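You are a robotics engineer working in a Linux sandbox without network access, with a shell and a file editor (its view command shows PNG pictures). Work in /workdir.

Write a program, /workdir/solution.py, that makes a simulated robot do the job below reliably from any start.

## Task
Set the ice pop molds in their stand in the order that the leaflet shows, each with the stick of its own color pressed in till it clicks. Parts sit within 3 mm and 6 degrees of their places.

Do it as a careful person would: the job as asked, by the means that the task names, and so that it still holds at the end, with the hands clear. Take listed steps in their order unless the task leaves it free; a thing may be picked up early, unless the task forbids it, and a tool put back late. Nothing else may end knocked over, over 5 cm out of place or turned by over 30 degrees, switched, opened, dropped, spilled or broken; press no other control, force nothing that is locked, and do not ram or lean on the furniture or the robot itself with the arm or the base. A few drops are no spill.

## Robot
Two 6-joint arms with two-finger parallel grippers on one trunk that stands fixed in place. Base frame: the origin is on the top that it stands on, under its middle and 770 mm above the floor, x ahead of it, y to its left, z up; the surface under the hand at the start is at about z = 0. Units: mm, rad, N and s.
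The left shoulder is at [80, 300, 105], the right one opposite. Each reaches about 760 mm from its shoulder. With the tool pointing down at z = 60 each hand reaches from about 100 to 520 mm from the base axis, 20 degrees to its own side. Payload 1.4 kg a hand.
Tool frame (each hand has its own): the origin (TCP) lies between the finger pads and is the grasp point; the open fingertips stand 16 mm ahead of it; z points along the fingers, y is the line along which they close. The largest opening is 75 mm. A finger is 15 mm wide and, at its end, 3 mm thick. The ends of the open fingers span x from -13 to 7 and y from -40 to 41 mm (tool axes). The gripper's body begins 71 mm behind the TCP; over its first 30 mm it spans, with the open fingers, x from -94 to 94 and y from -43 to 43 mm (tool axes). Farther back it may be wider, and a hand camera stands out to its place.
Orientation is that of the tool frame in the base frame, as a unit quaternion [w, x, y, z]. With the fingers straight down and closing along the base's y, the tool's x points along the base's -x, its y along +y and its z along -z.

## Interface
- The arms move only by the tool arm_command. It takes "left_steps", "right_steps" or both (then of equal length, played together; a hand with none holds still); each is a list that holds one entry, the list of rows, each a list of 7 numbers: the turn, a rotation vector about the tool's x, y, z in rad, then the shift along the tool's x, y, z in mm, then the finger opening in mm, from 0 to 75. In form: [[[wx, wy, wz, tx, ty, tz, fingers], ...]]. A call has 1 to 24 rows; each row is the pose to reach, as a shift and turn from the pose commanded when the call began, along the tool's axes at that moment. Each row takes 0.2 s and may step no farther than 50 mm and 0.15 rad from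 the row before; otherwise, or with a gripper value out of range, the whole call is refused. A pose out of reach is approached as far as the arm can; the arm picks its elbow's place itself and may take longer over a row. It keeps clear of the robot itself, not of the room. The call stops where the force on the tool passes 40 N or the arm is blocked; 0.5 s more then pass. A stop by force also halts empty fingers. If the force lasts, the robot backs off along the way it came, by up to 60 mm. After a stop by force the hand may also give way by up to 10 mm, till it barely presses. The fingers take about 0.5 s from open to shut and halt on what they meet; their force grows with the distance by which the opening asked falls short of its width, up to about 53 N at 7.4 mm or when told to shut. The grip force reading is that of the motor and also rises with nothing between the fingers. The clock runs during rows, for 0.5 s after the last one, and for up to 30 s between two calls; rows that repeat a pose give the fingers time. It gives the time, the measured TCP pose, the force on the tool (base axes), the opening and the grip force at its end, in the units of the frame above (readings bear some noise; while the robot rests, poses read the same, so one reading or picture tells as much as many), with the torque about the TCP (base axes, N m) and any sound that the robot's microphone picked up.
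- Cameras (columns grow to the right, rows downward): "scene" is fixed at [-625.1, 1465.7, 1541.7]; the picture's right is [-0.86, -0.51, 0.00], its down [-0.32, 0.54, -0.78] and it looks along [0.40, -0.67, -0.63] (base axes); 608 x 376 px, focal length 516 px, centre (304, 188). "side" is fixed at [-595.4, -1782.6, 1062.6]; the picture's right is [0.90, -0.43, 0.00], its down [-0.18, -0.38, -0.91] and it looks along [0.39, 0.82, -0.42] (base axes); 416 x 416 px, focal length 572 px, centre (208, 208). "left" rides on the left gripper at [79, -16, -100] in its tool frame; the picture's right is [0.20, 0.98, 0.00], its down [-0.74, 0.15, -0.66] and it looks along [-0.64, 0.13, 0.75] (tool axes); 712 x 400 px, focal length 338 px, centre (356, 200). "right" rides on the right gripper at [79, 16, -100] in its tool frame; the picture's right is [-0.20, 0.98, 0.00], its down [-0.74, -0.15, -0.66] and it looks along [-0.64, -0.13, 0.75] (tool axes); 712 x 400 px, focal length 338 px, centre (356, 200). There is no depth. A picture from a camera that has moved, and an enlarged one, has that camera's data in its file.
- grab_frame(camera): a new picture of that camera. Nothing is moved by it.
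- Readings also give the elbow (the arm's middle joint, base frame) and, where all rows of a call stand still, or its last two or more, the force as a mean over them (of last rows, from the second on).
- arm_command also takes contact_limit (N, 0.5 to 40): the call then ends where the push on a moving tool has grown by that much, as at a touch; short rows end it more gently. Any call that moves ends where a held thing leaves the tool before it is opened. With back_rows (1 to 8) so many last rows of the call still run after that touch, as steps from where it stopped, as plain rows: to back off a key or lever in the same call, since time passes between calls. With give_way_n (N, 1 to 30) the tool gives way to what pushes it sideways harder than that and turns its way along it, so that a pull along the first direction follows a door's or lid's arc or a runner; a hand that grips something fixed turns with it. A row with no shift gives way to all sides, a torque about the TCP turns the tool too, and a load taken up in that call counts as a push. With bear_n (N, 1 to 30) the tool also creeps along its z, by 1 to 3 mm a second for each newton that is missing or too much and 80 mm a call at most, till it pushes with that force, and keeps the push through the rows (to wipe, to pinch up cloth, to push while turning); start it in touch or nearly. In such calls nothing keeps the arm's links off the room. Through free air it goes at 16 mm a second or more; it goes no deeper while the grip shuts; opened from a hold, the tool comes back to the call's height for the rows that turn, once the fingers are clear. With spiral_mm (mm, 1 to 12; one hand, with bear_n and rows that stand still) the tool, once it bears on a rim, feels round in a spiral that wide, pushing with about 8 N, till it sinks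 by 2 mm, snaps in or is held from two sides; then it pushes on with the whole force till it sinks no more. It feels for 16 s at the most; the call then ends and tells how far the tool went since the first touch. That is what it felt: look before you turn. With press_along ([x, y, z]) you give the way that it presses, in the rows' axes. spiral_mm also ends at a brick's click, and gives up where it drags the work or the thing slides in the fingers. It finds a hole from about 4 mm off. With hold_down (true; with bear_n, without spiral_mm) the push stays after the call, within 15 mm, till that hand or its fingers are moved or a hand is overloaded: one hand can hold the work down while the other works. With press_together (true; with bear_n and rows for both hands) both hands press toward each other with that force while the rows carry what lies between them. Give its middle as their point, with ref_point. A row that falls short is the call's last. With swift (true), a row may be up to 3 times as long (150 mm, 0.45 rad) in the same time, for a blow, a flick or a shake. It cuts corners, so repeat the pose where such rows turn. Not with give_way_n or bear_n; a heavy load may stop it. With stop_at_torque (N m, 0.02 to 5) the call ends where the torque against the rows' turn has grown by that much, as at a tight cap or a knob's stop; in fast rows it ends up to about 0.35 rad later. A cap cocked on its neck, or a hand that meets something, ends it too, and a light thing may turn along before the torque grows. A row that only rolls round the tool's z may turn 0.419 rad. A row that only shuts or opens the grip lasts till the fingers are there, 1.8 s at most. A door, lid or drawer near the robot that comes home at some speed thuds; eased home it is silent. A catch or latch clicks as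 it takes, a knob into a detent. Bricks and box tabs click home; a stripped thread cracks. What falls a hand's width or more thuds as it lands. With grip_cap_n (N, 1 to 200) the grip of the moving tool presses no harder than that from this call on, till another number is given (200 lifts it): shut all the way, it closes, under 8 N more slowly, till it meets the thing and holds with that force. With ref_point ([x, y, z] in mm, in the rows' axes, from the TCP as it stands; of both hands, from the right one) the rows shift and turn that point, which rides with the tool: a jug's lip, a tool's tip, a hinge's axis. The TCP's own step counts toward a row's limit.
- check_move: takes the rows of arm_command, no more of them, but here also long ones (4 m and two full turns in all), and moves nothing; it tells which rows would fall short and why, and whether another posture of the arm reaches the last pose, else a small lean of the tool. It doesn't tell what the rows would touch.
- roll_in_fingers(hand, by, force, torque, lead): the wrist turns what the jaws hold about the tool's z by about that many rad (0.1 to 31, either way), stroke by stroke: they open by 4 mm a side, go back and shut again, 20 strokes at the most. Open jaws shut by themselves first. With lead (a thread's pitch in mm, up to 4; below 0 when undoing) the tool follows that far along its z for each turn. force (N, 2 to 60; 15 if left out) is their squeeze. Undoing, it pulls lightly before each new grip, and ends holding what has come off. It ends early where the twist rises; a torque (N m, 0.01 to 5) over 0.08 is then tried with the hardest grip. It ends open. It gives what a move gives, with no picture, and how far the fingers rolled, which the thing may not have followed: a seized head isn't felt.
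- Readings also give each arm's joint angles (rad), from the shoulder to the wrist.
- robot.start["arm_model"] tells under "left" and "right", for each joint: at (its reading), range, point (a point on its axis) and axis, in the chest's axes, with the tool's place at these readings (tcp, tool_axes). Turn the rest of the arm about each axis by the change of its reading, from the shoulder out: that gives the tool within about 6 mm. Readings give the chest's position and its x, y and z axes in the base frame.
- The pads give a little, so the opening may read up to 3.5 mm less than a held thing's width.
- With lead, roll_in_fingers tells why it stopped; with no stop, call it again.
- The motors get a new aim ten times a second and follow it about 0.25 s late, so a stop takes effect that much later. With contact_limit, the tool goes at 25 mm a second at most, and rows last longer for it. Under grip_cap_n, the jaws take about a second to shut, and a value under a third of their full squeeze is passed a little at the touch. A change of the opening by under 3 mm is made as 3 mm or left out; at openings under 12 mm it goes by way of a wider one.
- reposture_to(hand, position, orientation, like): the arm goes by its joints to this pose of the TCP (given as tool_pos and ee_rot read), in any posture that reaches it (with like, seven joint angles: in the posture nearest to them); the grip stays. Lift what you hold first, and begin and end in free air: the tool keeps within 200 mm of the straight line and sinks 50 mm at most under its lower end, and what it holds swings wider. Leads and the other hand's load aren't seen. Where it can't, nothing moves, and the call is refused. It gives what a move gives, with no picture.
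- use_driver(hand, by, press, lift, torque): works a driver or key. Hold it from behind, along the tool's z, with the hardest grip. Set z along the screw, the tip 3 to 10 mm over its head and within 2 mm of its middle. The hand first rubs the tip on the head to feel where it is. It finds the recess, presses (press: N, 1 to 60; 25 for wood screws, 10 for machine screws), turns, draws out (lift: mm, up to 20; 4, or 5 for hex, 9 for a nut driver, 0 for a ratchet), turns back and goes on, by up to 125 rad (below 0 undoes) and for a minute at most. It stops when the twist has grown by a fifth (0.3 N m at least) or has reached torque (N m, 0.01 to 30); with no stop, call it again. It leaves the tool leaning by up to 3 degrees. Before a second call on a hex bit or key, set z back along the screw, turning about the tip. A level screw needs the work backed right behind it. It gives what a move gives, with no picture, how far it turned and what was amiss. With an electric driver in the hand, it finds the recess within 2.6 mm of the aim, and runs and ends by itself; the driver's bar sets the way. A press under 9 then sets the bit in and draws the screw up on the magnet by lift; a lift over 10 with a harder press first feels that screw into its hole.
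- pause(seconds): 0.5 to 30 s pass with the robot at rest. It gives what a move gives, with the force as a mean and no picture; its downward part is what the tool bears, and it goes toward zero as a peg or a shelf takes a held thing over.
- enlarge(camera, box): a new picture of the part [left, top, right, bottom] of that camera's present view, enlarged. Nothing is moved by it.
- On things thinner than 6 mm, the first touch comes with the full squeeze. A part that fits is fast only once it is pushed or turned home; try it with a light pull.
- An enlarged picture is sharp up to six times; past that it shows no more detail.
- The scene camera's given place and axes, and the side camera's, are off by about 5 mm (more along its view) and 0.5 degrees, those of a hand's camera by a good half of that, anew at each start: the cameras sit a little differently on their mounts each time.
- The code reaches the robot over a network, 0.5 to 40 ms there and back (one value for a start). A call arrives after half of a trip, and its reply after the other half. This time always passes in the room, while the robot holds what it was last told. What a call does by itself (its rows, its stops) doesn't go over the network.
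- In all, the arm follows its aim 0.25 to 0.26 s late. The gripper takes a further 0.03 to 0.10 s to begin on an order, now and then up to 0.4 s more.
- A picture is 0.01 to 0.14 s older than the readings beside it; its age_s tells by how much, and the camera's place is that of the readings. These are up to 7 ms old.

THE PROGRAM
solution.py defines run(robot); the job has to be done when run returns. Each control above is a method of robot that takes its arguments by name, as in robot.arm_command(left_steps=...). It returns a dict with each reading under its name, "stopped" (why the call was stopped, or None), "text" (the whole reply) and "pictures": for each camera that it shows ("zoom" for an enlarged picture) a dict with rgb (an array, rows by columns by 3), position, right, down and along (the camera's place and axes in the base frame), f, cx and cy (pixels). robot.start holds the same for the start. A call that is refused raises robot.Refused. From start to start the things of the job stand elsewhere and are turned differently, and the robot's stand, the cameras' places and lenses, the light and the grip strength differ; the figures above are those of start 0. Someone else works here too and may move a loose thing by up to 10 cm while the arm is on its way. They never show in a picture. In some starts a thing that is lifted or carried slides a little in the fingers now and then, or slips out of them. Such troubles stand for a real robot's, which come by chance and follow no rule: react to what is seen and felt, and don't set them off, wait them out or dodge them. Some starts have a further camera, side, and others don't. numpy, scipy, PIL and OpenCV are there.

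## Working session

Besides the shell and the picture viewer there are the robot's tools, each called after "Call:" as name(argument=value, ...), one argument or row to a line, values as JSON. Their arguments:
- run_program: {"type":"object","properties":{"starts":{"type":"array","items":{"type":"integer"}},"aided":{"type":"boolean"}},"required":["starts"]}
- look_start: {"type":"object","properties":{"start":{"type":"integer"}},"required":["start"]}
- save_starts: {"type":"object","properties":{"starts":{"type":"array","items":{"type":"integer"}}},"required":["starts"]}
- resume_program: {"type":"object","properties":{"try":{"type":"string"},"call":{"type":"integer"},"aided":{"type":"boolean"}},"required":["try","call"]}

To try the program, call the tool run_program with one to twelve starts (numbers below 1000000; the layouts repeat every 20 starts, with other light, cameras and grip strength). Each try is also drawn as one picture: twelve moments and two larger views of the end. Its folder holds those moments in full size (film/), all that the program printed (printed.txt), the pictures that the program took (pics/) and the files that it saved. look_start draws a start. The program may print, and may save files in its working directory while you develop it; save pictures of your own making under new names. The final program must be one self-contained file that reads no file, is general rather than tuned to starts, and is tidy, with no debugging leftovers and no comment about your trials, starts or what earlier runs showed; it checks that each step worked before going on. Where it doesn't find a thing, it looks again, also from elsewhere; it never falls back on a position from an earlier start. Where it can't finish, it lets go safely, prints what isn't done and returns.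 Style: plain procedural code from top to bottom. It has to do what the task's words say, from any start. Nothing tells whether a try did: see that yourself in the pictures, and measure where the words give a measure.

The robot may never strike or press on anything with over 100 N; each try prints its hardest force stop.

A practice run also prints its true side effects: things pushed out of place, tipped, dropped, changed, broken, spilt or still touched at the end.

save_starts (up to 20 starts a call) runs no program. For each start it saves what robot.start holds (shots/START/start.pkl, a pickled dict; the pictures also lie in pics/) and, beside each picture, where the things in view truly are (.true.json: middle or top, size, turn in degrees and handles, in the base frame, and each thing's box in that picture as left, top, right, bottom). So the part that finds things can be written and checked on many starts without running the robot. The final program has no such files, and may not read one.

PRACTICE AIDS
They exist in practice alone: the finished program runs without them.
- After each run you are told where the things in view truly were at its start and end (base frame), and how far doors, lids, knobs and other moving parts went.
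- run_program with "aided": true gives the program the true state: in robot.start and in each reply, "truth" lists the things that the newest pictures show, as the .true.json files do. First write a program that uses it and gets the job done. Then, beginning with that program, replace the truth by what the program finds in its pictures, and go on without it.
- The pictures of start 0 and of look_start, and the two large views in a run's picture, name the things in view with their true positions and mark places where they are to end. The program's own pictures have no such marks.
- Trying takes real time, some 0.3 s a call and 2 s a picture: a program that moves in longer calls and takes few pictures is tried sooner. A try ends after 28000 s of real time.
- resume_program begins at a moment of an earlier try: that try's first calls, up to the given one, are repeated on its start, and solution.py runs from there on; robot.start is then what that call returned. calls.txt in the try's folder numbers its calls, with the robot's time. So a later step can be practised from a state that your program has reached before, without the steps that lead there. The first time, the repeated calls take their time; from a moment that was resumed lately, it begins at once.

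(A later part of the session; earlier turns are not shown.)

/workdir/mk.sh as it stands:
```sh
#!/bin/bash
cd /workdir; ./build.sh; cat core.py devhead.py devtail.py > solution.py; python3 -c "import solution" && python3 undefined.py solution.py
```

```bash
cd /workdir && cat src/5_move.py src/6_survey.py
```

```text
# ---------------------------------------------------------------- moving

def skin(corners, spacing=7.0):
    """Points on the edges and across the faces of a convex solid."""
    pairs = corners[ConvexHull(corners, qhull_options="QJ").simplices]
    points = [np.linspace(a, b, 2 + int(np.linalg.norm(b - a) / spacing))
              for triangle in pairs for a, b in zip(triangle, np.roll(triangle, 1, axis=0))]
    points = np.vstack([corners, *points])
    return points[np.unique(np.round(points / (spacing / 2)), axis=0, return_index=True)[1]]


def block(low, high):
    return np.array(np.meshgrid(*zip(low, high)), float).reshape(3, -1).T


# The hand with some room to spare, in the tool frame; a finger's inner face lies at y = 0.
FINGER_CUTS = [block((back, 0, z), (front, thick, z)) for z, back, front, thick in (
    (14.4, -6, 7, 2.6), (-12.7, -30, 8, 8), (-33, -63, 12, 22), (-69, -72, 12, 35))]
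FINGER_SKIN = np.vstack([skin(np.vstack(pair)) for pair in zip(FINGER_CUTS, FINGER_CUTS[1:])])
BODY_SKIN = np.vstack([skin(block((-99, -48, -101), (62, 48, -66)), 20),
                       skin(block((62, -38, -128), (101, 38, -83)), 14),
                       skin(block((-45, -45, -220), (45, 45, -101)), 35)])
RAIL = block((-15, -40, MAT_Z - STANDING_Z["stick"]), (15, 40, -73))  # Under a standing stick.
PART_SKINS = {kind: np.vstack([skin(piece) for piece in solids]) for kind, solids in SHAPES.items()}


def hand_points(opening):
    finger = FINGER_SKIN + [0, opening / 2, 0]
    return np.vstack([finger, finger * [1, -1, 1], BODY_SKIN])


def load_points(arm):
    """Points of the hand and of what it holds, in the tool frame."""
    points = hand_points(arm.opening if arm.held is None else arm.held.width)
    if arm.held is None:
        return points
    return np.vstack([points, carried(arm.held.pose, PART_SKINS[arm.held.name[1]])])


def clearance(job, points, ignored=None, floor=MAT_Z):
    """The least distance of the points from the floor, the sticks' rails and the mapped things."""
    least = points[:, 2].min() - floor
    points = points[points[:, 2] < 200]
    obstacles = [(frame, [RAIL]) for frame in job.rails.values()]
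    obstacles += [(frame, [STAND_BOX] if name == "stand" else SHAPES[name[1]])
                  for name, frame in job.things.items() if name != ignored]
    for frame, solids in obstacles if len(points) else ():
        local = carried(inverse(frame), points)
        for piece in solids:
            outside = np.maximum(np.maximum(piece.min(0) - local, local - piece.max(0)), 0)
            least = min(least, np.sqrt((outside ** 2).sum(1).min()))
    return least


def tip_of(arm):
    """The leading point of the hand or of what it holds, in the tool frame."""
    if arm.held is None:
        return np.array([0.0, 0.0, 15.0])
    return carried(arm.held.pose, (0, 0, -LENGTH[arm.held.name[1]]))


def between(start, end, pivot, step=30.0):
    """Poses after start up to end, along which the tool's point pivot runs straight."""
    way, twist = carried(end, pivot) - carried(start, pivot), gap(start, end)[3:]
    length = np.linalg.norm(way) + np.linalg.norm(twist) * np.linalg.norm(pivot)
    count = int(max(length / step, np.linalg.norm(twist) / 0.11)) + 1
    return [shift(*(share * way)) @ turned_about(start, carried(start, pivot), share * twist)
            for share in np.arange(1, count + 1) / count]


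def rows_from(arm, start, path):
    """The rows that lead from the joint readings start through those of the path."""
    steps = [inverse(chain(arm, start)[0]) @ chain(arm, angles)[0] for angles in path]
    return np.array([[*turn_vector(step[:3, :3]), *step[:3, 3], arm.opening]
                     for step in steps]).tolist()


def send(job, arm, rows, **options):
    """Run rows; False if the arm was stopped or fell short."""
    arm.parked = False
    try:
        job.reply = job.robot.arm_command(**{arm.hand + "_steps": [rows]}, **options)
    except job.robot.Refused as refusal:
        raise Trouble(f"a move was refused: {refusal}")
    job.snaps += "snap" in str(job.reply.get("heard"))
    went = not job.reply["stopped"] and "out of reach" not in job.reply["text"]
    if not went:
        arm.aim = None
    if arm.held is not None and (finger_gap(job, arm) < arm.held.width - 7
                                 or "left the tool" in str(job.reply["stopped"])):
        job.last_seen[arm.held.name] = (tool_now(job, arm) @ arm.held.pose)[:3, 3]
        arm.held = None
        raise Trouble("it slipped out of the fingers")
    return went


def finger_gap(job, arm):
    return job.reply[arm.hand + "_gripper_width"]


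def run_path(job, arm, path, start=None):
    """Go through joint readings; False if the arm was stopped or fell short.

    Without a start the rows count from the arm as it is read, which makes up for its lag.
    """
    steps = [joint_readings(job, arm) if start is None else start]
    for angles in path:
        way = gap(chain(arm, steps[-1])[0], chain(arm, angles)[0])
        count = int(max(np.linalg.norm(way[:3]) / 40, np.linalg.norm(way[3:]) / 0.12)) + 1
        steps += list(np.linspace(steps[-1], angles, count + 1)[1:])
    for first in range(0, len(steps) - 1, 24):
        piece = steps[first + 1:first + 25]
        if not send(job, arm, rows_from(arm, steps[first], piece)):
            return False
        arm.aim = piece[-1]
    return True


def straight_path(arm, poses, step):
    """Joint readings along straight lines through true poses."""
    if any(frame is None for frame in poses):
        raise Trouble("a pose is out of reach")
    path = [solve_joints(arm, frame, arm.errors) for start, end in zip(poses, poses[1:])
            for frame in between(start, end, tip_of(arm), step)]
    if any(angles is None for angles in path):
        raise Trouble("a pose is out of reach")
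    return path


def move(job, arm, *goals, step=30.0):
    return run_path(job, arm, straight_path(arm, [tool_now(job, arm), *goals], step))


def relax(job, arm):
    """Take the arm's aim back to where it stands, so that it pushes on nothing."""
    if arm.aim is not None:
        run_path(job, arm, np.linspace(arm.aim, joint_readings(job, arm), 3)[1:], arm.aim)


def settle(job, arm, goal, within=0.8):
    """Make up for the joints' friction till the tip is at its goal."""
    for _ in range(5):
        now = tool_now(job, arm)
        miss = np.linalg.norm(carried(goal, tip_of(arm)) - carried(now, tip_of(arm)))
        if miss < within and np.linalg.norm(gap(now, goal)[3:]) < DEG:
            break
        if not move(job, arm, goal):
            raise Trouble("the hand was stopped")


def set_fingers(job, arm, opening, **options):
    arm.opening = opening
    send(job, arm, [[0, 0, 0, 0, 0, 0, opening]], **options)


def raised(arm, frame, height=0):
    """The pose with its tip at this height or above, leaned outward if reach asks for it."""
    frame = shift(0, 0, max(0, height - carried(frame, tip_of(arm))[2])) @ frame
    return lean_to_reach(arm, frame, carried(frame, tip_of(arm)))


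def backed(frame, distance):
    """The pose moved level toward the camera's side, from where it shows what lay under it."""
    way = (frame[:3, 0] - frame[:3, 2]) * [1, 1, 0]
    return shift(*(distance * way / np.linalg.norm(way))) @ frame


def way_across(arm, start, end):
    """Joint readings along a straight line or, where that leaves a joint's range, by the joints."""
    path = [reach(arm, frame, -0.04) for frame in [start] + between(start, end, tip_of(arm), 15)]
    if any(angles is None for angles in path):
        return list(np.linspace(path[0], path[-1], 31))
    return path


def travel(job, arm, goal):
    """Go up, across and down to the goal, high enough to clear all things."""
    if goal is None:
        raise Trouble("a pose is out of reach")
    start, points = tool_now(job, arm), load_points(arm)
    tips = np.array([carried(frame, tip_of(arm)) for frame in (start, goal)])
    lowest = max(tips[:, 2].min(), 110 if np.ptp(tips[:, :2], axis=0).max() > 60 else 0)
    margins = (20, 9) if arm.held is not None and lowest >= 110 else (9,)
    for margin, height in product(margins, np.arange(lowest, max(lowest, 200) + 1, 10)):
        up, down = (raised(arm, frame, height) for frame in (start, goal))
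        if up is None or down is None:
            continue
        across = way_across(arm, up, down)
        tools = [true_tool(arm, angles, arm.errors) for angles in across]
        if all(clearance(job, carried(tool, points)) > margin for tool in tools):
            path = (straight_path(arm, [start, up], 25) + across[2:-1:2] + across[-1:]
                    + straight_path(arm, [down, goal], 25))
            if not run_path(job, arm, path):
                raise Trouble("the hand was stopped on its way")
            return
    raise Trouble("there is no free way")


def robot_agrees(job, arm, *goals):
    """Ask the robot whether its arm can take these poses without meeting its own body."""
    path = [None if goal is None else reach(arm, goal, -0.04) for goal in goals]
    if any(angles is None for angles in path):
        return False
    take_turn(job, arm)
    start = joint_readings(job, arm)
    count = int(np.abs(path[0] - start).max()) + 1
    rows = rows_from(arm, start, [*np.linspace(start, path[0], count + 1)[1:], *path[1:]])
    try:
        return "fall short" not in job.robot.check_move(**{arm.hand + "_steps": [rows]})["text"]
    except job.robot.Refused:
        return False


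def park(job, arm):
    if not arm.parked:
        travel(job, arm, raised(arm, pointing((290, arm.side * 320, 195), 0, 20)))
        arm.parked = True


def take_turn(job, arm):
    """Clear the middle for this arm."""
    for other in job.arms.values():
        if other is not arm:
            park(job, other)


def nearest_arms(job, place):
    return sorted(job.arms.values(), key=lambda arm: np.linalg.norm(arm.points[0] - place))
# ---------------------------------------------------------------- the leaflet

def leaflet_blobs(job, view):
    """Colour blobs that are no mapped part: colour, direction (right, up) and angular size."""
    covered = view.hidden.copy()
    for name, frame in job.things.items():
        if name != "stand":
            paint(covered, part_hulls(view, view.camera, name, frame), 2)
    blobs = []
    for colour in COLOURS:
        mask = ((view.maps[colour] > 0.5) & (covered == 0)).astype(np.uint8)
        for contour in cv2.findContours(mask, cv2.RETR_EXTERNAL, cv2.CHAIN_APPROX_NONE)[0]:
            if 30 < cv2.contourArea(contour) < 4000:
                ways = np.c_[(contour[:, 0] - view.centre) / view.focal, np.ones(len(contour))]
                ways = ways @ view.camera[:3, :3].T
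                if ways[:, 0].min() > 0.2:
                    flat = np.c_[-ways[:, 1], ways[:, 2]] / ways[:, :1]
                    moments = cv2.moments(cv2.convexHull(1000 * flat.astype(np.float32)))
                    middle = np.array([moments["m10"], moments["m01"]]) / moments["m00"]
                    blobs.append((colour, middle, np.sqrt(moments["m00"])))
    return blobs


def read_leaflet(job, view):
    """The colours of the leaflet's plan from above, hole by hole, or None."""
    blobs = leaflet_blobs(job, view)
    if len(blobs) < 8:
        return None
    colours, middles, sizes = (np.array(column) for column in zip(*blobs))
    cells = np.array([(column, row) for row in range(2) for column in range(4)], float)
    best = 0.1, None
    for middle, size in zip(middles, sizes):
        steps = middles - middle
        near = steps[np.abs(np.linalg.norm(steps, axis=1) / size - 1.8) < 0.9]
        for right in near[near[:, 0] > np.abs(near[:, 1])]:
            for down in near[-near[:, 1] > np.abs(near[:, 0])]:
                expected = middle + (cells - [1, 0]) @ [right, down]
                chosen = np.linalg.norm(expected[:, None] - middles, axis=2).argmin(1)
                if len(set(colours[chosen])) < 8:
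                    continue
                plane = cv2.findHomography(cells, middles[chosen])[0]
                if plane is not None:
                    fitted = cv2.perspectiveTransform(cells[None], plane)[0]
                    miss = np.abs(fitted - middles[chosen]).max() / size
                    miss += 0.2 * np.abs(np.diff(np.log(sizes[chosen]).reshape(2, 4))).max()
                    if miss < best[0]:
                        best = miss, [str(colour) for colour in colours[chosen]]
    return best[1]


# ---------------------------------------------------------------- looking round

# Tool poses to look from, for the left hand: x, y, z, heading and tilt.
LOOKOUTS = [(300, 300, 195, 0, 15), (215, 300, 190, 0, 12), (270, 380, 190, -10, 18),
            (290, 330, 185, -55, 22), (270, 140, 200, -60, 20), (270, 60, 195, -15, 20)]
# Further ones, for what may have fallen beside the others.
BYWAYS = [(230, 190, 195, -75, 20), (250, 30, 200, -80, 28), (220, 220, 190, 60, 15),
          (330, 370, 190, 55, 18), (370, 200, 195, 0, 20)]
WORK_AREA = np.array([(110, -560), (490, 560)])


def look(job, arm, spans=(12, 9, 6, 4, 3, 3)):
    view = take_view(job, arm)
    track(job, arm, view, spans)
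    return view


def lookout(arm, x, y, z, heading, tilt):
    return raised(arm, pointing((x, arm.side * y, z), arm.side * heading, tilt))


def remember_stand(job, frame):
    """Map the stand roughly, with the parts that are seated in it."""
    remember(job, "stand", frame, spread_of(20, 0.5, 0.1, 5))
    for name in NAMES[1:]:
        if name in job.done:
            remember_seated(job, name)


def lock_on_stand(job, arm, view):
    """Map the stand from a view or, if the other arm has, make this arm agree with that."""
    found, known = find_stand(view), "stand" in job.things
    if found is None and not known:
        return
    if found is None:
        found = job.things["stand"]
    elif not known:
        level = turn(np.arctan2(found[1, 0], found[0, 0]) * UP)
        remember_stand(job, pose(level, (*found[:2, 3], PLATE_Z)))
    at_stand = np.eye(6)
    at_stand[:3, 3:] = np.cross(np.eye(3), found[:3, 3] - view.camera[:3, 3]).T
    slopes = np.zeros((6, STATES))
    slopes[:, arm.index] = -at_stand @ camera_slopes(arm, view.angles)
    slopes[:, index_of("stand")] = np.eye(6)
    miss = gap(job.things["stand"], found)
    pull = np.linalg.solve(slopes @ job.covariance @ slopes.T + np.diag(PLAY ** 2), miss)
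    start = job.covariance @ slopes.T @ pull
    share, count = fit_map(job, arm, view, WIDE[2:], NAMES[1:], start).seen.get("stand", (0, 0))
    arm.knows_stand = share > 0.68 and count > 80 and miss @ pull < 30
    DBG(job, arm, 'lock', share=share, count=count, maha=miss @ pull, miss=miss * [1, 1, 1, 57, 57, 57])
    if arm.knows_stand:
        track(job, arm, view, WIDE[2:], start)
    elif not known:
        job.things = {}


def survey(job, arm, lookouts):
    """Map what this hand's camera finds on its side and in the middle, and read the leaflet."""
    waiting = []
    take_turn(job, arm)
    for place in lookouts:
        travel(job, arm, lookout(arm, *place))
        waiting.append(take_view(job, arm))
        if not arm.knows_stand and place[1] < 200:
            lock_on_stand(job, arm, waiting[-1])
        while arm.knows_stand and waiting:
            view = waiting.pop()
            track(job, arm, view, WIDE)
            update_parts(job, arm, view)
            order = read_leaflet(job, view)
            if order:
                job.readings.append(tuple(order))
            DBG(job, arm, 'survey', view=view, n=len(job.things), stand=view.seen.get('stand'))


def views_of(job, arm, spot):
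    """Look at a spot from up to three sides."""
    outward = spot - arm.points[0]
    views = []
    for aside in (-45, 45, 0, -85, 85):
        heading = np.arctan2(outward[1], outward[0]) / DEG + aside
        goal = raised(arm, backed(pointing((*spot[:2], 210), heading, 12), 70))
        if len(views) < 3 and robot_agrees(job, arm, goal):
            travel(job, arm, goal)
            views.append(look(job, arm))
            update_parts(job, arm, views[-1])
            DBG(job, arm, 'close', view=views[-1], spot=spot)
    return views


def examine(job, name, spot):
    """Find a part near a spot, however it lies."""
    views = views_of(job, nearest_arms(job, spot)[0], spot)
    frame = free_pose(job, views, name, spot)
    if frame is None:
        job.things.pop(name, None)
    else:
        remember(job, name, frame, spread_of(1.5, 1.5, 2, 2))
    return views


def sightings(job, view, name):
    """Spots in the work area where a patch of the part's colour shows."""
    spots = [point_at_height(view, pixel, 50) for _, pixel in colour_patches(job, view, name)[0]]
    return [spot for spot in spots if (np.clip(spot[:2], *WORK_AREA) == spot[:2]).all()]


def search(job, name):
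    """Look for a part where it was last seen, then everywhere."""
    tried = [job.last_seen[name]] if name in job.last_seen else []
    views = examine(job, name, tried[0]) if tried else []
    arms = nearest_arms(job, job.last_seen.get(name, np.zeros(3)))
    stops = [(arm, place) for arm in arms for place in LOOKOUTS + BYWAYS]
    while name not in job.things:
        spots = [spot for view in views for spot in sightings(job, view, name)
                 if all(np.linalg.norm((spot - other)[:2]) > 45 for other in tried)]
        if spots and len(tried) < 12:
            tried.append(spots[0])
            examine(job, name, spots[0])
        elif stops:
            arm, place = stops.pop(0)
            if robot_agrees(job, arm, lookout(arm, *place)):
                travel(job, arm, lookout(arm, *place))
                views = [look(job, arm)]
                update_parts(job, arm, views[0])
                DBG(job, arm, 'search', view=views[0], truth=tru(job.reply, name))
        else:
            raise Trouble("it can't be found")


def map_table(job):
    """Map all things afresh, from more places if the stand or the leaflet is hard to make out."""
    job.things, job.stand_moved = {}, True
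    job.covariance = np.diag(np.r_[ARM_SPREAD, ARM_SPREAD, np.zeros(STATES - 48)] ** 2)
    for arm in job.arms.values():
        arm.knows_stand = False
    for lookouts in (LOOKOUTS, BYWAYS + LOOKOUTS, LOOKOUTS[::-1]):
        for arm in job.arms.values():
            if not arm.knows_stand or not job.readings:
                attempted(survey, job, arm, lookouts)
    for (name, one), (other, another) in combinations(list(job.rails.items()), 2):
        across, along, _ = carried(inverse(one), another[:3, 3])
        if name in NAMES and other in NAMES and abs(across) < 10 and 90 < abs(along) < 170:
            job.rails[name, other] = one @ shift(0, along / 2, 0)
    DBG(job, None, 'surveyed', missing=[n for n in NAMES if n not in job.things], readings=len(job.readings), kinds=len(set(job.readings)))
    if not all(arm.knows_stand for arm in job.arms.values()):
        raise Trouble("the stand can't be found")
    job.stand_moved = False
```

```bash
cd /workdir && cat src/7_handle.py
```

```text
# ---------------------------------------------------------------- choosing a grip

# Tilts of the fingers against a part's axis.
TILTS = [*np.arange(10, 45, 2.5), *range(45, 121, 5), *range(-120, 10, 10)]
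# Where on a part's axis it may be held, where that point lies between the pads, a cost, and tilts.
GRIP_POINTS = {
    "mold": [(-5, (-1.5, 0, 7), 0, TILTS), (-5, (0, 0, 12), 200, TILTS),
             (-40, (-1.5, 0, 7), 300, TILTS), (-3, (0, 0, 12), 350, range(-20, 41, 10)),
             (-72, (-1.5, 0, 7), 400, range(130, 231, 10))],
    "stick": [(-14, (-2, 0, 4), 0, TILTS), (-16, (0, 0, 9), 200, TILTS),
              (-20, (0, 0, 11), 300, TILTS), (-85, (0, 0, 7), 400, range(60, 301, 10))],
}
# Turns of the fingers against the part's wide side, and their costs.
ASKEW = {"mold": {0: 0, 90: 30}, "stick": {0: 0, 15: 7, -15: 7, 25: 13, -25: 13, 90: 40}}
# Ways into a seat, the best first: height of letting go, joint room, the part's turns and leans.
ENTRIES = {
    "mold": [(8, 0.05, [0], [0]), (30, 0.05, [0], [0])],
    "stick": [(8, 0.3, [0], [0]), (8, 0.18, [0], [0]), (8, 0.05, [0], [0]),
              (30, 0.1, [0, 30, -30, 60, -60, 90], [0, 12, -12])],
}
MOUTH = {"mold": COLLAR, "stick": TRAY}
INSIDE = 46  # A stick this near its seat sticks in its mold, and would lift it.
HALF_TURN = np.diag([-1.0, -1.0, 1.0, 1.0])


def seat_of(job, name):
    """Where a part belongs."""
    seat = job.things["stand"] @ shift(*(HOLES[job.order.index(name[0])] + COLLAR * UP))
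    if name[1] == "stick":
        mold = job.things.get(twin_of(name), seat)
        seat = (mold if mold[:3, 0] @ seat[:3, 0] > 0 else mold @ HALF_TURN) @ shift(0, 0, TRAY)
    return seat


def remember_seated(job, name):
    if name[1] == "mold":
        remember_on(job, name, seat_of(job, name), "stand", spread_of(0.4, 0.1, 0.2, 0.7))
    else:
        remember_on(job, name, seat_of(job, name), twin_of(name), spread_of(0.7, 0.5, 0.7, 1.5))


def in_seat(job, name, frame, up, across):
    """Whether a part at this pose stands no farther than that from its seat."""
    offset = inverse(seat_of(job, name)) @ frame
    return offset[2, 3] < up and np.linalg.norm(offset[:2, 3]) < across and lean_of(offset) < 30


def grips(kind):
    """Ways to hold a part, the best first: tool poses in its frame, and the width held."""
    found = []
    for height, pad, base_cost, tilts in GRIP_POINTS[kind]:
        girth = PART_SKINS[kind][np.abs(PART_SKINS[kind][:, 2] - height) < 7]
        for askew, cost in ASKEW[kind].items():
            for tilt in tilts:
                plain = askew % 90 == 0 and tilt % 10 == 0
                for heading in (askew, askew + 180) if plain or not base_cost else ():
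                    rotation = pointing((0, 0, 0), heading, tilt)[:3, :3]
                    found.append(SimpleNamespace(
                        kind=kind, pose=pose(rotation, height * UP - rotation @ pad), plain=plain,
                        width=np.ptp(girth @ rotation[:, 1]),
                        cost=base_cost + cost + max(tilt - 20, min(80 - 4 * tilt, 70 - tilt / 2))))
    return sorted(found, key=lambda grip: grip.cost)


def has_room(job, arm, tool, opening, ignored, room, floor=MAT_Z):
    """Whether the hand, opened this far, fits at a pose and the arm gets there."""
    return (tool[2, 2] < 0.1 and carried(tool, BODY_SKIN)[:, 2].min() > MAT_Z + 3
            and all(np.abs(gap(tool, other) * [1, 1, 1, 80, 80, 80]).max() > 12 for other in job.blocked)
            and clearance(job, carried(tool, hand_points(opening)), ignored, floor) > 2
            and reach(arm, tool, room) is not None)


def hover(tool):
    return shift(0, 0, 36) @ tool @ shift(0, 0, -14)


def fits_at(job, arm, grip, frame, ignored=None, room=0.05):
    """Whether a grip can be taken on a part at this pose, which may lie off the mat."""
    tool = frame @ grip.pose
    floor = np.clip(carried(frame, PART_SKINS[grip.kind])[:, 2].min(), 0, MAT_Z) - 1
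    return all(has_room(job, arm, goal, grip.width + 20, ignored, room, floor)
               for goal in (tool, hover(tool)))


def agreed_at(job, arm, grip, frame):
    tool = frame @ grip.pose
    return robot_agrees(job, arm, raised(arm, tool, tool[2, 3] + 90), shift(0, 0, -8) @ tool)


def seating_turn(job, name, arm, grip, height, room, spins, leans):
    """A turn of the part about its seat's mouth with which this grip can enter, or None."""
    inside = in_seat(job, name, job.things[name], INSIDE, 15)
    for lean, spin, half in product(leans, spins, (0, 180)):
        flip = turned_about(pose(turn((spin + half) * DEG * UP)), -MOUTH[name[1]] * UP,
                            turn(spin * DEG * UP)[:, 1] * lean * DEG)
        frame = seat_of(job, name) @ flip @ shift(0, 0, height)
        if inside and frame[:3, 0] @ job.things[name][:3, 0] < 0:
            continue
        if has_room(job, arm, frame @ grip.pose, grip.width + 9, name, room) and agreed_at(
                job, arm, grip, frame):
            return flip
    return None


def plan_seating(job, name):
    """An arm and a grip that suit the part both where it is and at its seat, or None."""
    frame = job.things[name]
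    holds = [(arm, grip) for grip in grips(name[1]) for arm in nearest_arms(job, frame[:3, 3])]
    for entry in ENTRIES[name[1]]:
        for arm, grip in list(holds):
            if not fits_at(job, arm, grip, frame):
                holds = [hold for hold in holds if hold[0] is not arm or hold[1] is not grip]
                continue
            flip = seating_turn(job, name, arm, grip, *entry)
            if flip is not None and agreed_at(job, arm, grip, frame):
                return arm, grip, flip, entry[0]
    return None


def resting_poses(job, name):
    """Poses in which a part could be put down on the mat beside the stand, clear of all else."""
    points = PART_SKINS[name[1]]
    spots = [(-110, y, 0) for y in range(-130, 171, 60)]
    spots += [(x, y, 0) for x in (-100, -35, 30) for y in (230, 290, 350)]
    spots = sorted(carried(job.things["stand"], spots),
                   key=lambda spot: np.linalg.norm(spot - job.things[name][:3, 3]))
    rests = []
    for attitude in RESTING[name[1]][:3]:
        for spot in spots:
            for heading in np.arange(0, 360, 30) * DEG:
                rotation = turn(heading * UP) @ turn(np.array(attitude) * DEG)
                frame = pose(rotation, spot - rotation @ MIDDLE)
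                frame[2, 3] += MAT_Z - carried(frame, points)[:, 2].min()
                if clearance(job, carried(shift(0, 0, 12) @ frame, points), name) > 10:
                    rests.append(frame)
    return rests


def first_match(job, name, holds, frames):
    """The first of these holds and part poses that suit each other, or None."""
    for frame in frames:
        for arm, grip in holds:
            for target in (frame, frame @ HALF_TURN):
                if fits_at(job, arm, grip, target, name, 0.12) and agreed_at(job, arm, grip, target):
                    return arm, grip, target
    return None


def plan_turning(job, name):
    """An arm, a grip and a pose to put the part down in, from which it is seated sooner."""
    frame, rests = job.things[name], resting_poses(job, name)
    holds = [(arm, grip) for grip in grips(name[1]) if grip.plain
             for arm in nearest_arms(job, frame[:3, 3])]
    now = [hold for hold in holds if fits_at(job, *hold, frame) and agreed_at(job, *hold, frame)]
    later = [hold for hold in holds
             if now and seating_turn(job, name, *hold, *ENTRIES[name[1]][-1]) is not None]
    for moves_left in (2, 1, 0):
        useful = []
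        for rest in rests if later else ():
            if first_match(job, name, later, [rest]):
                plan = first_match(job, name, now, [rest])
                if plan:
                    return plan
                useful.append(rest)
        useful = useful[::len(useful) // 12 + 1] if moves_left else []
        later = [hold for hold in holds if first_match(job, name, [hold], useful)]
    job.stuck.add(name)
    raise Trouble("no grip suits it")


# ---------------------------------------------------------------- taking and placing parts

SQUEEZE = {"mold": 18, "stick": 200}
STIFFNESS = np.array([80.0, 80, 80, 10, 10, 10])  # N m per rad


def check_part(job, arm, name):
    view = look(job, arm)
    DBG(job, arm, 'check', view=view, seen=view.seen.get(name), err=terr(job, name))
    share, count = view.seen.get(name, (0, 0))
    before = {other: frame[:3, 3] for other, frame in job.things.items()}
    if count > 12 and share < 0.45:
        forget(job, name)
    update_parts(job, arm, view)
    if any(other not in job.things or np.linalg.norm(job.things[other][:3, 3] - place) > 6
           for other, place in before.items()):
        raise Trouble("something is not where it was")


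def pick(job, arm, name, grip):
    def goal():
        return job.things[name] @ grip.pose

    take_turn(job, arm)
    arm.opening = grip.width + 20
    travel(job, arm, raised(arm, hover(goal())))
    check_part(job, arm, name)
    went = move(job, arm, shift(0, 0, 25) @ goal(), goal(), step=15)
    if not went or np.linalg.norm(gap(tool_now(job, arm), goal())[:3]) > 11:
        job.blocked.append(goal())
        forget(job, name)
        raise Trouble("the hand was stopped")
    check_part(job, arm, name)
    settle(job, arm, goal(), 1.2)
    set_fingers(job, arm, 0, grip_cap_n=SQUEEZE[name[1]])
    frame = job.things[name]
    forget(job, name)
    if abs(finger_gap(job, arm) - grip.width) > 4.5:
        set_fingers(job, arm, grip.width + 20)
        raise Trouble("the fingers missed it")
    arm.held = SimpleNamespace(name=name, width=grip.width, source=frame, snaps=job.snaps,
                               pose=inverse(tool_now(job, arm)) @ frame, flip=np.eye(4))


def lift(job, arm, height):
    if not move(job, arm, raised(arm, shift(0, 0, height) @ tool_now(job, arm)), step=14):
        raise Trouble("the lift was stopped")


def let_go(job, arm, extra):
    """Open by extra and draw the hand straight up."""
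    held, arm.held = arm.held, None
    job.last_seen[held.name] = carried(tool_now(job, arm) @ held.pose, MIDDLE)
    set_fingers(job, arm, held.width + extra)
    lift(job, arm, 42)


def put_down(job, arm, target):
    """Set the held part down; if it meets an edge on the way, try a little to the side."""
    goal = target @ inverse(arm.held.pose)
    travel(job, arm, raised(arm, shift(0, 0, 42) @ goal))
    for aside in (0, 1.5, -1.5, 3, -3):
        aim = shift(*(aside * target[:3, 0])) @ goal
        settle(job, arm, raised(arm, shift(0, 0, 38) @ aim))
        move(job, arm, shift(0, 0, 2) @ aim, step=10)
        DBG(job, arm, 'put', aside=aside, left=tool_now(job, arm)[2, 3] - goal[2, 3])
        if tool_now(job, arm)[2, 3] < goal[2, 3] + 14:
            break
    let_go(job, arm, 15)


def look_at_load(job, arm):
    """See whether the part has slid in the fingers, and update the map from the same picture."""
    view, held = take_view(job, arm), arm.held
    mold = held.name[0], "mold"
    twin = part_hulls(view, view.camera, mold, job.things[mold]) if mold in job.things else ()
    from_hand = [SimpleNamespace(**{**vars(view), "camera": view.mount})]

    def edges_in(view, frame, span):
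        return part_edges(job, view, view.camera, held.name, frame, span, view.fingers, twin, True)

    share, frame = fit_body(from_hand, held.pose, spread_of(0.4, 0.4, 0.3, 0.3), edges_in, (4, 3, 3))
    best = max(share + 0.1, 0.6), held.pose
    slid = np.diag(np.array([3, 0.7, 3, DEG, 5 * DEG, DEG]) ** 2)
    slid[3:, 3:] += np.outer(held.pose[:3, 2], held.pose[:3, 2]) * (4 * DEG) ** 2
    for swing in (0, -12, 12, -25, 25):
        if best[0] < 0.9:
            start = turned_about(held.pose, 5 * UP, (0, swing * DEG, 0))
            fit = fit_body(from_hand, start, slid, edges_in, WIDE[2:])
            best = max(best, fit, key=lambda fit: fit[0])
    DBG(job, arm, 'held', view=view, tight=share, best=best[0], change=gap(held.pose, best[1]) * [1, 1, 1, 57, 57, 57])
    held.pose = best[1]
    paint(view.hidden, part_hulls(view, view.mount, held.name, held.pose, True), 4)
    track(job, arm, view)
    DBG(job, arm, 'inhand', err=terr(job, held.name, arm), stand=view.seen.get('stand'), mold=view.seen.get(mold), support=stand_support(job, view))
    return view


def check_stand(job, arm, view):
    """Make sure that the stand, and the mold that a stick is to enter, are where they were."""
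    mold = arm.held.name[0], "mold"
    share, count = view.seen.get(mold, (0, 0))
    if stand_missed(job, view):
        job.stand_moved = True
        raise Trouble("the stand is not where it was")
    if count > 12 and share < 0.1:
        forget(job, mold)
        raise Trouble("its mold is gone")


def over_seat(job, arm, height, twist=0):
    """The tool pose that holds the part this far above its seat, leaned about the mouth."""
    seat = seat_of(job, arm.held.name) @ arm.held.flip @ pose(turn(twist * DEG * UP))
    mouth = carried(seat, (0, 0, -MOUTH[arm.held.name[1]]))
    goal = lean_to_reach(arm, seat @ shift(0, 0, height) @ inverse(arm.held.pose), mouth, 24)
    if goal is None:
        raise Trouble("its seat is out of reach")
    return goal


def height_over_seat(job, arm):
    return (inverse(seat_of(job, arm.held.name)) @ tool_now(job, arm) @ arm.held.pose)[2, 3]


def enter_seat(job, arm, last, enough):
    """Carry the part over its seat and lower it to last above it, or at least to enough."""
    kind = arm.held.name[1]
    depth = LENGTH[kind] - MOUTH[kind]
    for _ in range(4):
        travel(job, arm, raised(arm, backed(over_seat(job, arm, depth + 24), 45)))
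        check_stand(job, arm, look_at_load(job, arm))
        travel(job, arm, over_seat(job, arm, depth + 20))
        settle(job, arm, over_seat(job, arm, depth + 6), 1.2)
        move(job, arm, over_seat(job, arm, depth - 14), step=12)
        DBG(job, arm, 'entered', h=height_over_seat(job, arm) - depth, err=terr(job, arm.held.name, arm))
        if height_over_seat(job, arm) < depth - 4:
            move(job, arm, *[over_seat(job, arm, height)
                             for height in np.linspace(depth - 24, last, 5)], step=12)
        DBG(job, arm, 'lowered', h=height_over_seat(job, arm), err=terr(job, arm.held.name, arm))
        if height_over_seat(job, arm) > last + 4:
            relax(job, arm)
        if height_over_seat(job, arm) < enough:
            return
        lift(job, arm, depth + 24 - height_over_seat(job, arm))
    raise Trouble("it does not go in")


def bearing(job, arm, height, force, twist=0):
    """Joint aims that push the stick down: each soft joint is aimed beyond by what it will give."""
    angles = reach(arm, over_seat(job, arm, height, twist))
    tool, axes, points = chain(arm, angles)
    spot = carried(tool @ arm.held.pose, (0, 0, -TRAY))
    return angles + np.cross(axes, spot - points) @ -UP * force / 1000 / STIFFNESS


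def clicked(job, arm):
    """Whether a click was heard since the held stick has been down at its seat."""
    if height_over_seat(job, arm) > 14:
        arm.held.snaps = job.snaps
    return job.snaps > arm.held.snaps


def press(job, arm, force):
    """Push the stick on by up to 10 mm and twist it a little if it is down; gives the way made."""
    height = max(height_over_seat(job, arm), 0)
    first, last = bearing(job, arm, height, 0), bearing(job, arm, max(height - 10, 0), force)
    went = run_path(job, arm, [*np.linspace(first, last, 8), last])
    DBG(job, arm, 'press %d 0' % force, h0=height, h=height_over_seat(job, arm), F=job.reply[arm.hand + '_force'], heard=job.reply.get('heard'), stop=job.reply['stopped'], truth=tru(job.reply, arm.held.name))
    for twist in (2, 4, 6, 1, -2, -4, -6, -1) if height < 3 and force > 20 else ():
        if went and not clicked(job, arm):
            went = run_path(job, arm, [bearing(job, arm, 0, force, twist)], arm.aim)
            DBG(job, arm, 'press %d %d' % (force, twist), h=height_over_seat(job, arm), F=job.reply[arm.hand + '_force'], heard=job.reply.get('heard'), stop=job.reply['stopped'], truth=tru(job.reply, arm.held.name))
    relax(job, arm)
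    return height - max(height_over_seat(job, arm), 0)


def centre_plug(job, arm):
    """If the stick's plug is just over its mold's mouth, or caught on the rim, guide it in."""
    offset = inverse(seat_of(job, arm.held.name)) @ tool_now(job, arm) @ arm.held.pose
    aside = np.linalg.norm(carried(offset, -TRAY * UP)[:2])
    if offset[2, 3] < 13 and (offset[2, 3] > 5 or aside > 4.5):
        DBG(job, arm, 'centre', h=offset[2, 3], aside=aside)
        settle(job, arm, over_seat(job, arm, 8))
        move(job, arm, over_seat(job, arm, 0), step=5)
        relax(job, arm)


def press_till_click(job, arm, strongest):
    force = 10
    for _ in range(16):
        if not clicked(job, arm):
            centre_plug(job, arm)
        if clicked(job, arm) or force > strongest:
            break
        low = height_over_seat(job, arm) < 3
        way = press(job, arm, force)
        if low or (way < 4 and height_over_seat(job, arm) > 3):
            force += 6
    if not clicked(job, arm):
        raise Trouble("it does not click")


def check_seat(job, arm, name):
    """See from close by, and if need be from farther back, that the part is at its seat."""
    remember_seated(job, name)
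    for back in (0, 30, 30):
        if back:
            travel(job, arm, raised(arm, backed(tool_now(job, arm), back)))
        view = look(job, arm)
        DBG(job, arm, 'seated', view=view, seen=view.seen.get(name), err=terr(job, name))
        if confirmed(view, name, 15):
            job.done.add(name)
            return
    forget(job, name)
    raise Trouble("it is not seen at its seat")


def seat_part(job, name, attempt):
    """Bring a part to its seat or, if no grip suits that yet, into a better pose."""
    plan = plan_seating(job, name)
    if plan is None:
        arm, grip, target = plan_turning(job, name)
        DBG(job, arm, '!! turning %s %s' % name, hand=arm.hand, tilt=180 - lean_of(grip.pose), cost=grip.cost, target=fmt(target), tool=fmt(target @ grip.pose))
        pick(job, arm, name, grip)
        lift(job, arm, 42)
        put_down(job, arm, target)
        return
    arm, grip, flip, height = plan
    DBG(job, arm, '== %s %s' % name, hand=arm.hand, tilt=180 - lean_of(grip.pose), askew=yaw(grip.pose), width=grip.width, height=height, flip=yaw(flip), cost=grip.cost)
    pick(job, arm, name, grip)
    arm.held.flip, source = flip, arm.held.source
    if name[1] == "mold" or not in_seat(job, name, source, INSIDE, 15):
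        lift(job, arm, 42)
        enter_seat(job, arm, height, height + 7 if name[1] == "mold" else INSIDE)
    if name[1] == "mold":
        let_go(job, arm, 9)
        check_seat(job, arm, name)
    elif height > 8 or lean_of(source) > 30:
        let_go(job, arm, 20)
    else:
        press_till_click(job, arm, 28 + 6 * min(attempt, 2))
        job.clicked.add(name)
        let_go(job, arm, 20)
        check_seat(job, arm, name)


# ---------------------------------------------------------------- the job

def get_clear(job):
    """After trouble, put back what a hand still holds, unless that is in its seat, and go up."""
    for arm in job.arms.values():
        if not arm.parked:
            relax(job, arm)
            if arm.held is not None:
                frame = tool_now(job, arm) @ arm.held.pose
                if "stand" in job.things and in_seat(job, arm.held.name, frame, 50, 25):
                    let_go(job, arm, 15)
                else:
                    put_down(job, arm, arm.held.source)
            if tool_now(job, arm)[2, 3] < 180:
                lift(job, arm, 180 - tool_now(job, arm)[2, 3])
            set_fingers(job, arm, 75)


def attempted(step, job, *details):
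    """Run a step; after trouble, bring the hands to safety and give False."""
    try:
        step(job, *details)
        return True
    except Trouble as trouble:
        DBG(job, None, '!! %s %s: %s' % (step.__name__, details[:1] if details and isinstance(details[0], tuple) else '', trouble), stop=str(job.reply['stopped'])[:70], truth=details and isinstance(details[0], tuple) and tru(job.reply, details[0]))
        if step is not get_clear:
            attempted(get_clear, job)
        return False


def wake(job, arm):
    """Raise a hand and find its camera's place, if need be before other backgrounds."""
    picture = job.robot.start["pictures"][arm.hand]
    for x in (380, 300, 220):
        known = calibrate_mount(arm, picture, finger_gap(job, arm))
        move(job, arm, pointing((x, 300 * arm.side, 195), 0, 25))
        if known:
            break
        picture = job.robot.grab_frame(camera=arm.hand)["pictures"][arm.hand]
    arm.parked = True


def prepare(job):
    """Map the table and read the leaflet."""
    for arm in job.arms.values():
        attempted(wake, job, arm)
    if attempted(map_table, job) and job.readings:
        job.order = list(max(set(job.readings), key=job.readings.count))


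def inspect(job):
    """Look at the stand from both sides: it may have been moved, or parts may be gone from it."""
    views = []
    if job.stand_moved and "stand" in job.things:
        remember_stand(job, job.things["stand"])
    for arm in job.arms.values():
        take_turn(job, arm)
        travel(job, arm, raised(arm, pointing((255, arm.side * 70, 225), arm.side * -20, 25)))
        views.append(look(job, arm))
        DBG(job, arm, 'inspect', view=views[-1], support=stand_support(job, views[-1]), low={n: v for n, v in views[-1].seen.items() if v[0] < 0.55})
    job.stand_moved = "stand" not in job.things or any(stand_missed(job, view) for view in views)
    if job.stand_moved:
        map_table(job)
        return
    for name in list(job.done):
        gone = any(missed(view, name) for view in views) and not any(
            confirmed(view, name, 15) for view in views)
        if gone and (name[1] == "stick" or not near_twin(job, name)):
            DBG(job, None, '!! gone %s %s' % name)
            forget(job, name)


def complete_map(job, name):
    """Look for the things that are off the map, since they may be in the way."""
    if job.stand_moved and not attempted(inspect, job):
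        return
    for other in [name] + [other for other in NAMES[1:] if other not in job.lost]:
        if other not in job.things and not attempted(search, job, other):
            job.lost.add(other)


def is_due(job, name):
    return name not in job.done and (name[1] == "mold" or twin_of(name) in job.done)


def do_part(job, name):
    """Try till a part is in its seat; give up for now if it isn't found or can't be held."""
    job.stuck.discard(name)
    for attempt in range(8):
        if is_due(job, name) and name not in job.stuck:
            complete_map(job, name)
        if job.stand_moved or name not in job.things or name in job.stuck or not is_due(job, name):
            return
        if (name[1] == "mold" or name in job.clicked) and in_seat(job, name, job.things[name], 4, 4):
            remember_seated(job, name)
            job.done.add(name)
        else:
            attempted(seat_part, job, name, attempt)


def do_parts(job, names):
    """Seat the parts in this order, and leave out those that fail."""
    failed = set()
    for _ in range(2 * len(names)):
        due = [name for name in names if is_due(job, name) and name not in failed]
        if due and "stand" in job.things:
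            do_part(job, due[0])
            if is_due(job, due[0]):
                failed.add(due[0])


def run(robot):
    job = new_job(robot)
    prepare(job)
    if job.order:
        molds = [(colour, "mold") for colour in job.order[3::-1] + job.order[:3:-1]]
        sticks = [(colour, "stick") for colour in job.order]
        do_parts(job, molds)
        do_parts(job, molds + sticks)
        attempted(inspect, job)
        do_parts(job, molds + sticks)
    for arm in job.arms.values():
        attempted(park, job, arm)
    if not job.order:
        print("Nothing is done: the stand or the leaflet's plan was not found.")
    elif len(job.done) < len(NAMES[1:]):
        print("Not done:", ", ".join(" ".join(name) for name in NAMES[1:] if name not in job.done))
    else:
        print("All molds stand in the leaflet's order, and every stick has clicked.")
```

```bash
cd /workdir && cp -r src src_v6 && cat rep.py && cat summ.sh mkdrop.sh build.sh && ls runs/039* | head -20 && cat colstat.py | head -50
```

```text
# replay a recorded run offline:  rep.py RUN [pattern ...] -> draws the views whose debug line matches
import sys,glob,pickle,cv2,re,importlib.util,os,numpy as np
run=sys.argv[1]; run=glob.glob(f'/workdir/runs/*{run}*')[-1]
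pat=sys.argv[2] if len(sys.argv)>2 else None
src=os.environ.get('SRC',run+'/solution.py')
spec=importlib.util.spec_from_file_location('sol',src); S=importlib.util.module_from_spec(spec); spec.loader.exec_module(S)
start,log=pickle.load(open(run+'/log.pkl','rb'))
files={c:sorted((f for f in glob.glob(f'{run}/pics/*_{c}.png') if '/000_' not in f),key=lambda f:int(os.path.basename(f).split('_')[0])) for c in ('left','right','scene','side','zoom')}
class End(BaseException): pass
class Replay:
    class Refused(Exception): pass
    def __init__(s): s.start=start; s.i=0; s.n={c:0 for c in files}
    def __getattr__(s,name):
        def call(**kw):
            if s.i>=len(log): raise End()
            n,k,r=log[s.i]; s.i+=1
            if n!=name: print('DIVERGED at',s.i,n,name); raise End()
            if isinstance(r,tuple): raise s.Refused(r[1])
            r=dict(r)
            if r.get('pictures'):
                r['pictures']={c:dict(p) for c,p in r['pictures'].items()}
                for c,p in r['pictures'].items():
                    p['rgb']=cv2.imread(files[c][s.n[c]])[...,::-1].copy(); s.n[c]+=1
            return r
        return call
ims=[]
def draw(job,arm,view,line):
    im=np.ascontiguousarray(view.image.astype(np.uint8)[...,::-1])
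    def dots(pix,ok,col):
        for p,o in zip(pix,ok): cv2.circle(im,tuple(np.round(np.clip(p,-1e4,1e4)*8).astype(int).tolist()),6,col if o else (0,0,255),-1,cv2.LINE_AA,3)
    for n,(pts,nor,off,clear) in S.measure_things(job,view,view.camera,dict(job.things),3).items():
        dots(S.project(view,view.camera,pts),clear&(np.abs(off)<1.6),(0,255,0) if n=='stand' else (255,255,255))
    if arm is not None and arm.held is not None and hasattr(view,'fingers'):
        for h in S.part_hulls(view,view.mount,arm.held.name,arm.held.pose,True): cv2.polylines(im,[np.round(h).astype(np.int32)],True,(255,255,0),1)
    im=np.ascontiguousarray(im[::-1,::-1]); cv2.rectangle(im,(0,0),(712,18),(0,0,0),-1); cv2.putText(im,line[:90],(2,13),0,0.45,(255,255,255),1)
    return im
def hook(job,arm,tag,view,line):
    if os.environ.get('V'): print(line)
    if pat and view is not None and re.search(pat,line): ims.append(draw(job,arm,view,line))
    if (os.environ.get('STOP') and len(job.robot.log)>=int(os.environ['STOP'])) or os.environ.get('TAG')==tag:
        G['job']=job;G['arm']=arm;G['view']=view; raise End()
G={}
S._HOOK=hook; S.Rec.save=lambda s:None
os.chdir('/tmp')
try: S.run(Replay())
except End: pass
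if ims:
    ims=ims[-int(os.environ.get('N',6)):]; cols=2 if len(ims)<=6 else 3
    while len(ims)%cols: ims.append(np.zeros_like(ims[0]))
    cv2.imwrite('/workdir/v/a.png',np.vstack([np.hstack(ims[k:k+cols]) for k in range(0,len(ims),cols)]))
if os.environ.get('POST'): exec(open(os.environ['POST']).read())
#!/bin/bash
# summary of a run folder set: troubles, snaps
for d in /workdir/runs/$1*; do echo "--- $(basename $d)"; python3 - "$d" <<'PY'
import sys,re
L=open(sys.argv[1]+'/dbg.txt').read().split('\n')
out=[];cur=''
for l in L:
    if ' surveyed ' in l and 'missing=[]' not in l: print(l[:200])
    m=re.search(r'== (\w+) (\w+) hand=(\w)\w+ tilt=([\d.]+) askew=([-\d.]+)',l)
    if m and m[2]=='stick': cur='%s %s%.0f/%.0f'%(m[1][:3],m[3],float(m[4]),float(m[5]))
    m=re.search(r'press (\d+) (-?\d+) .*heard=\S*snap',l)
    if m: out.append(cur+':%s%s'%(m[1],'' if m[2]=='0' else '~'+m[2]))
    if '!!' in l or 'Error' in l or 'File' in l: print(l[:230])
print(' | '.join(out))
PY
done
#!/bin/bash
cd /workdir; ./mk.sh; python3 -c "
open('solution.py','a').write(open('drop.py').read() % dict(p=$1,kinds='$2',seed=${3:-0}))"; python3 -c "import solution"
#!/bin/bash
# concatenates the parts into core.py
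cd /workdir
python3 - <<'PY'
import glob
parts=[open(f).read().strip('\n') for f in sorted(glob.glob('src/[0-9]_*.py'))]
open('core.py','w').write('\n\n\n'.join(parts)+'\n')
PY
runs/039_start0:
calls.txt
dbg.txt
film
film.png
log.pkl
pics
printed.txt
solution.py

runs/039_start3:
calls.txt
dbg.txt
film
film.png
log.pkl
pics
printed.txt
solution.py

import pickle,cv2,json,numpy as np
from collections import defaultdict
D=defaultdict(list)
for i in range(20):
    s=pickle.load(open(f'shots/{i}/start.pkl','rb'))
    for c in ('left','right'):
        hsv=cv2.cvtColor(s['pictures'][c]['rgb'].astype(np.float32)/255,cv2.COLOR_RGB2HSV)
        for x in json.load(open(f'shots/{i}/pics/000_{c}.true.json'))['things']:
            if 'box' not in x: continue
            l,t,r,b=x['box']
            if b-t<50: continue
            w,h=r-l,b-t
            P=hsv[t+h//4:b-h//4,l+w//3:r-w//3].reshape(-1,3); P=P[P[:,2]>0.15]
            H=(P[:,0]+30)%360-30
            D[x['name']].append(np.r_[np.percentile(H,[10,50,90]),np.percentile(P[:,1],[10,50,90]),np.percentile(P[:,2],[10,50,90])])
np.set_printoptions(precision=2,suppress=True,linewidth=150)
for k,v in D.items(): print(k,len(v),'\n',np.min(v,0),'\n',np.median(v,0),'\n',np.max(v,0))
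# hue/sat histogram of the collected views
for run in ('006_start1','006_start6'):
    log=pickle.load(open(f'runs/{run}/log.pkl','rb'))
    ims=[]
    for h in ('left','right'):
        A=np.vstack([r['pictures'][h]['rgb'] for r in log if h in r['pictures']])
        hsv=cv2.cvtColor(A.astype(np.float32)/255,cv2.COLOR_RGB2HSV).reshape(-1,3); hsv=hsv[hsv[:,2]>0.15]
        H,_,_=np.histogram2d(hsv[:,1],(hsv[:,0]+30)%360,bins=[100,360],range=[[0,1],[0,360]])
        im=cv2.applyColorMap((np.clip((np.log(H+1)-2)/6,0,1)*255).astype(np.uint8),cv2.COLORMAP_INFERNO); im=cv2.resize(im,(1080,200),interpolation=0)
        for x in range(0,360,30): cv2.line(im,(x*3,0),(x*3,200),(255,255,255),1); cv2.putText(im,str(x-30),(x*3+2,12),0,0.4,(255,255,255))
        ims.append(im)
    cv2.imwrite(f'v/h{run[-1]}.png',np.vstack(ims))
cv2.imwrite('v/a.png',np.vstack([cv2.imread('v/h1.png'),cv2.imread('v/h6.png')]))
```

```bash
cd /workdir && export OMP_NUM_THREADS=1 OPENBLAS_NUM_THREADS=1 && ls runs | tail -8 && grep -n "orange\|close\|free\|search" runs/039_start5/dbg.txt | cut -c1-220 | head -50; ls runs/039_start5/pics | head -80 | tr '\n' ' '
```

```text
038_start1
038_start19
038_start2
039_start0
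039_start3
039_start5
039_start7
039_start9
23:44 t65 close spot=[279.6  17.7 208.6]
24:47 t70 close spot=[279.6  17.7 208.6]
25:50 t72 close spot=[279.6  17.7 208.6]
28:50 t72 free share=0.94 overlap=0.88 views=3 pose=[306.6 -38.6 110.4] r[ 64.5  66.3 -67.3] mid=[304.1   5.2 107. ] lean=85.62 truth=([305.0, 9.0, 107.0], -175.0, 86, [88.0, 126.0])
34:197 t120 close spot=[213.8 -61.7  65.9]
35:200 t125 close spot=[213.8 -61.7  65.9]
36:203 t128 close spot=[213.8 -61.7  65.9]
37:203 t128 free share=0.93 overlap=0.93 views=3 pose=[212.  -57.2  97.3] r[-0.4 -0.1  1.1] mid=[212.  -57.6  53.3] lean=0.46 truth=([214.0, -55.0, 53.0], -89.0, 0, [9.0, 97.0])
56:249 t173 == orange mold hand=left tilt=20.00 askew=0.00 width=49.00 height=8 flip=0.00 cost=0.00
59:258 t191 !! DROP orange mold k=12 n=16 at=[298.6, 75.0, 208.6] truth=([291.0, 84.0, 107.0], -31.0, 86, [90.0, 125.0])
60:259 t192 !! seat_part (('orange', 'mold'),): it slipped out of the fingers stop=None truth=([291.0, 84.0, 107.0], -31.0, 86, [90.0, 125.0])
61:263 t197 close spot=[301.6  71.  208.1]
62:266 t201 close spot=[301.6  71.  208.1]
63:269 t204 close spot=[301.6  71.  208.1]
64:273 t209 close spot=[ 356.9 -206.4   50. ]
65:276 t213 close spot=[ 356.9 -206.4   50. ]
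66:279 t216 close spot=[ 356.9 -206.4   50. ]
67:283 t220 close spot=[454.3 302.8  50. ]
68:286 t225 close spot=[454.3 302.8  50. ]
69:289 t227 close spot=[454.3 302.8  50. ]
70:292 t229 search truth=([291.0, 84.0, 107.0], -31.0, 86, [90.0, 125.0])
71:295 t231 search truth=([291.0, 84.0, 107.0], -31.0, 86, [90.0, 125.0])
72:298 t236 close spot=[347.4  47.7  50. ]
73:301 t240 close spot=[347.4  47.7  50. ]
74:304 t243 close spot=[347.4  47.7  50. ]
77:304 t243 free share=0.45 overlap=0.34 views=3 pose=[312.9 103.7  64.9] r[ 14.2 126.5  63.4] mid=[285.5  75.1  84. ] lean=115.73 truth=([291.0, 84.0, 107.0], -31.0, 86, [90.0, 125.0])
79:307 t248 search truth=([291.0, 84.0, 107.0], -31.0, 86, [90.0, 125.0])
80:310 t250 search truth=([291.0, 84.0, 107.0], -31.0, 86, [90.0, 125.0])
81:314 t256 close spot=[295.1 -58.9  50. ]
82:317 t260 close spot=[295.1 -58.9  50. ]
83:320 t263 close spot=[295.1 -58.9  50. ]
84:324 t270 search truth=([291.0, 84.0, 107.0], -31.0, 86, [90.0, 125.0])
85:327 t273 search truth=([291.0, 84.0, 107.0], -31.0, 86, [90.0, 125.0])
86:330 t276 search truth=([291.0, 84.0, 107.0], -31.0, 86, [90.0, 125.0])
87:333 t278 close spot=[312.8  17.7  50. ]
88:336 t282 close spot=[312.8  17.7  50. ]
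89:339 t285 close spot=[312.8  17.7  50. ]
92:339 t285 free share=0.47 overlap=0.32 views=3 pose=[270.   44.7 108.3] r[ 34.8 -52.6  41.8] mid=[291.2  77.   87.3] lean=61.52 truth=([291.0, 84.0, 107.0], -31.0, 86, [90.0, 125.0])
94:342 t289 search truth=([291.0, 84.0, 107.0], -31.0, 86, [90.0, 125.0])
95:346 t296 search truth=([291.0, 84.0, 107.0], -31.0, 86, [90.0, 125.0])
96:349 t298 search truth=([291.0, 84.0, 107.0], -31.0, 86, [90.0, 125.0])
97:352 t302 search truth=([291.0, 84.0, 107.0], -31.0, 86, [90.0, 125.0])
98:356 t305 search truth=([291.0, 84.0, 107.0], -31.0, 86, [90.0, 125.0])
99:359 t307 search truth=([291.0, 84.0, 107.0], -31.0, 86, [90.0, 125.0])
100:362 t310 close spot=[ 281.1 -239.8   50. ]
101:365 t314 close spot=[ 281.1 -239.8   50. ]
102:368 t317 close spot=[ 281.1 -239.8   50. ]
103:371 t319 search truth=([291.0, 84.0, 107.0], -31.0, 86, [90.0, 125.0])
104:374 t322 close spot=[ 353.8 -258.6   50. ]
105:377 t326 close spot=[ 353.8 -258.6   50. ]
000_left.json 000_left.png 000_right.json 000_right.png 000_scene.json 000_scene.png 000_side.json 000_side.png 004_left.json 004_left.png 007_left.json 007_left.png 009_left.json 009_left.png 011_left.json 011_left.png 014_left.json 014_left.png 017_left.json 017_left.png 020_right.json 020_right.png 023_right.json 023_right.png 025_right.json 025_right.png 027_right.json 027_right.png 030_right.json 030_right.png 033_right.json 033_right.png 039_left.json 039_left.png 041_left.json 041_left.png 054_left.json 054_left.png 057_left.json 057_left.png 061_left.json 061_left.png 1083_right.json 1083_right.png 1085_right.json 1085_right.png 1098_right.json 1098_right.png 1101_right.json 1101_right.png 1104_right.json 1104_right.png 1108_right.json 1108_right.png 1110_right.json 1110_right.png 1116_right.json 1116_right.png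 1124_right.json 1124_right.png 1127_left.json 1127_left.png 1130_right.json 1130_right.png 191_right.json 191_right.png 193_right.json 193_right.png 215_right.json 215_right.png 219_right.json 219_right.png 222_right.json 222_right.png 227_right.json 227_right.png 229_right.json 229_right.png 237_right.json 237_right.png 
```

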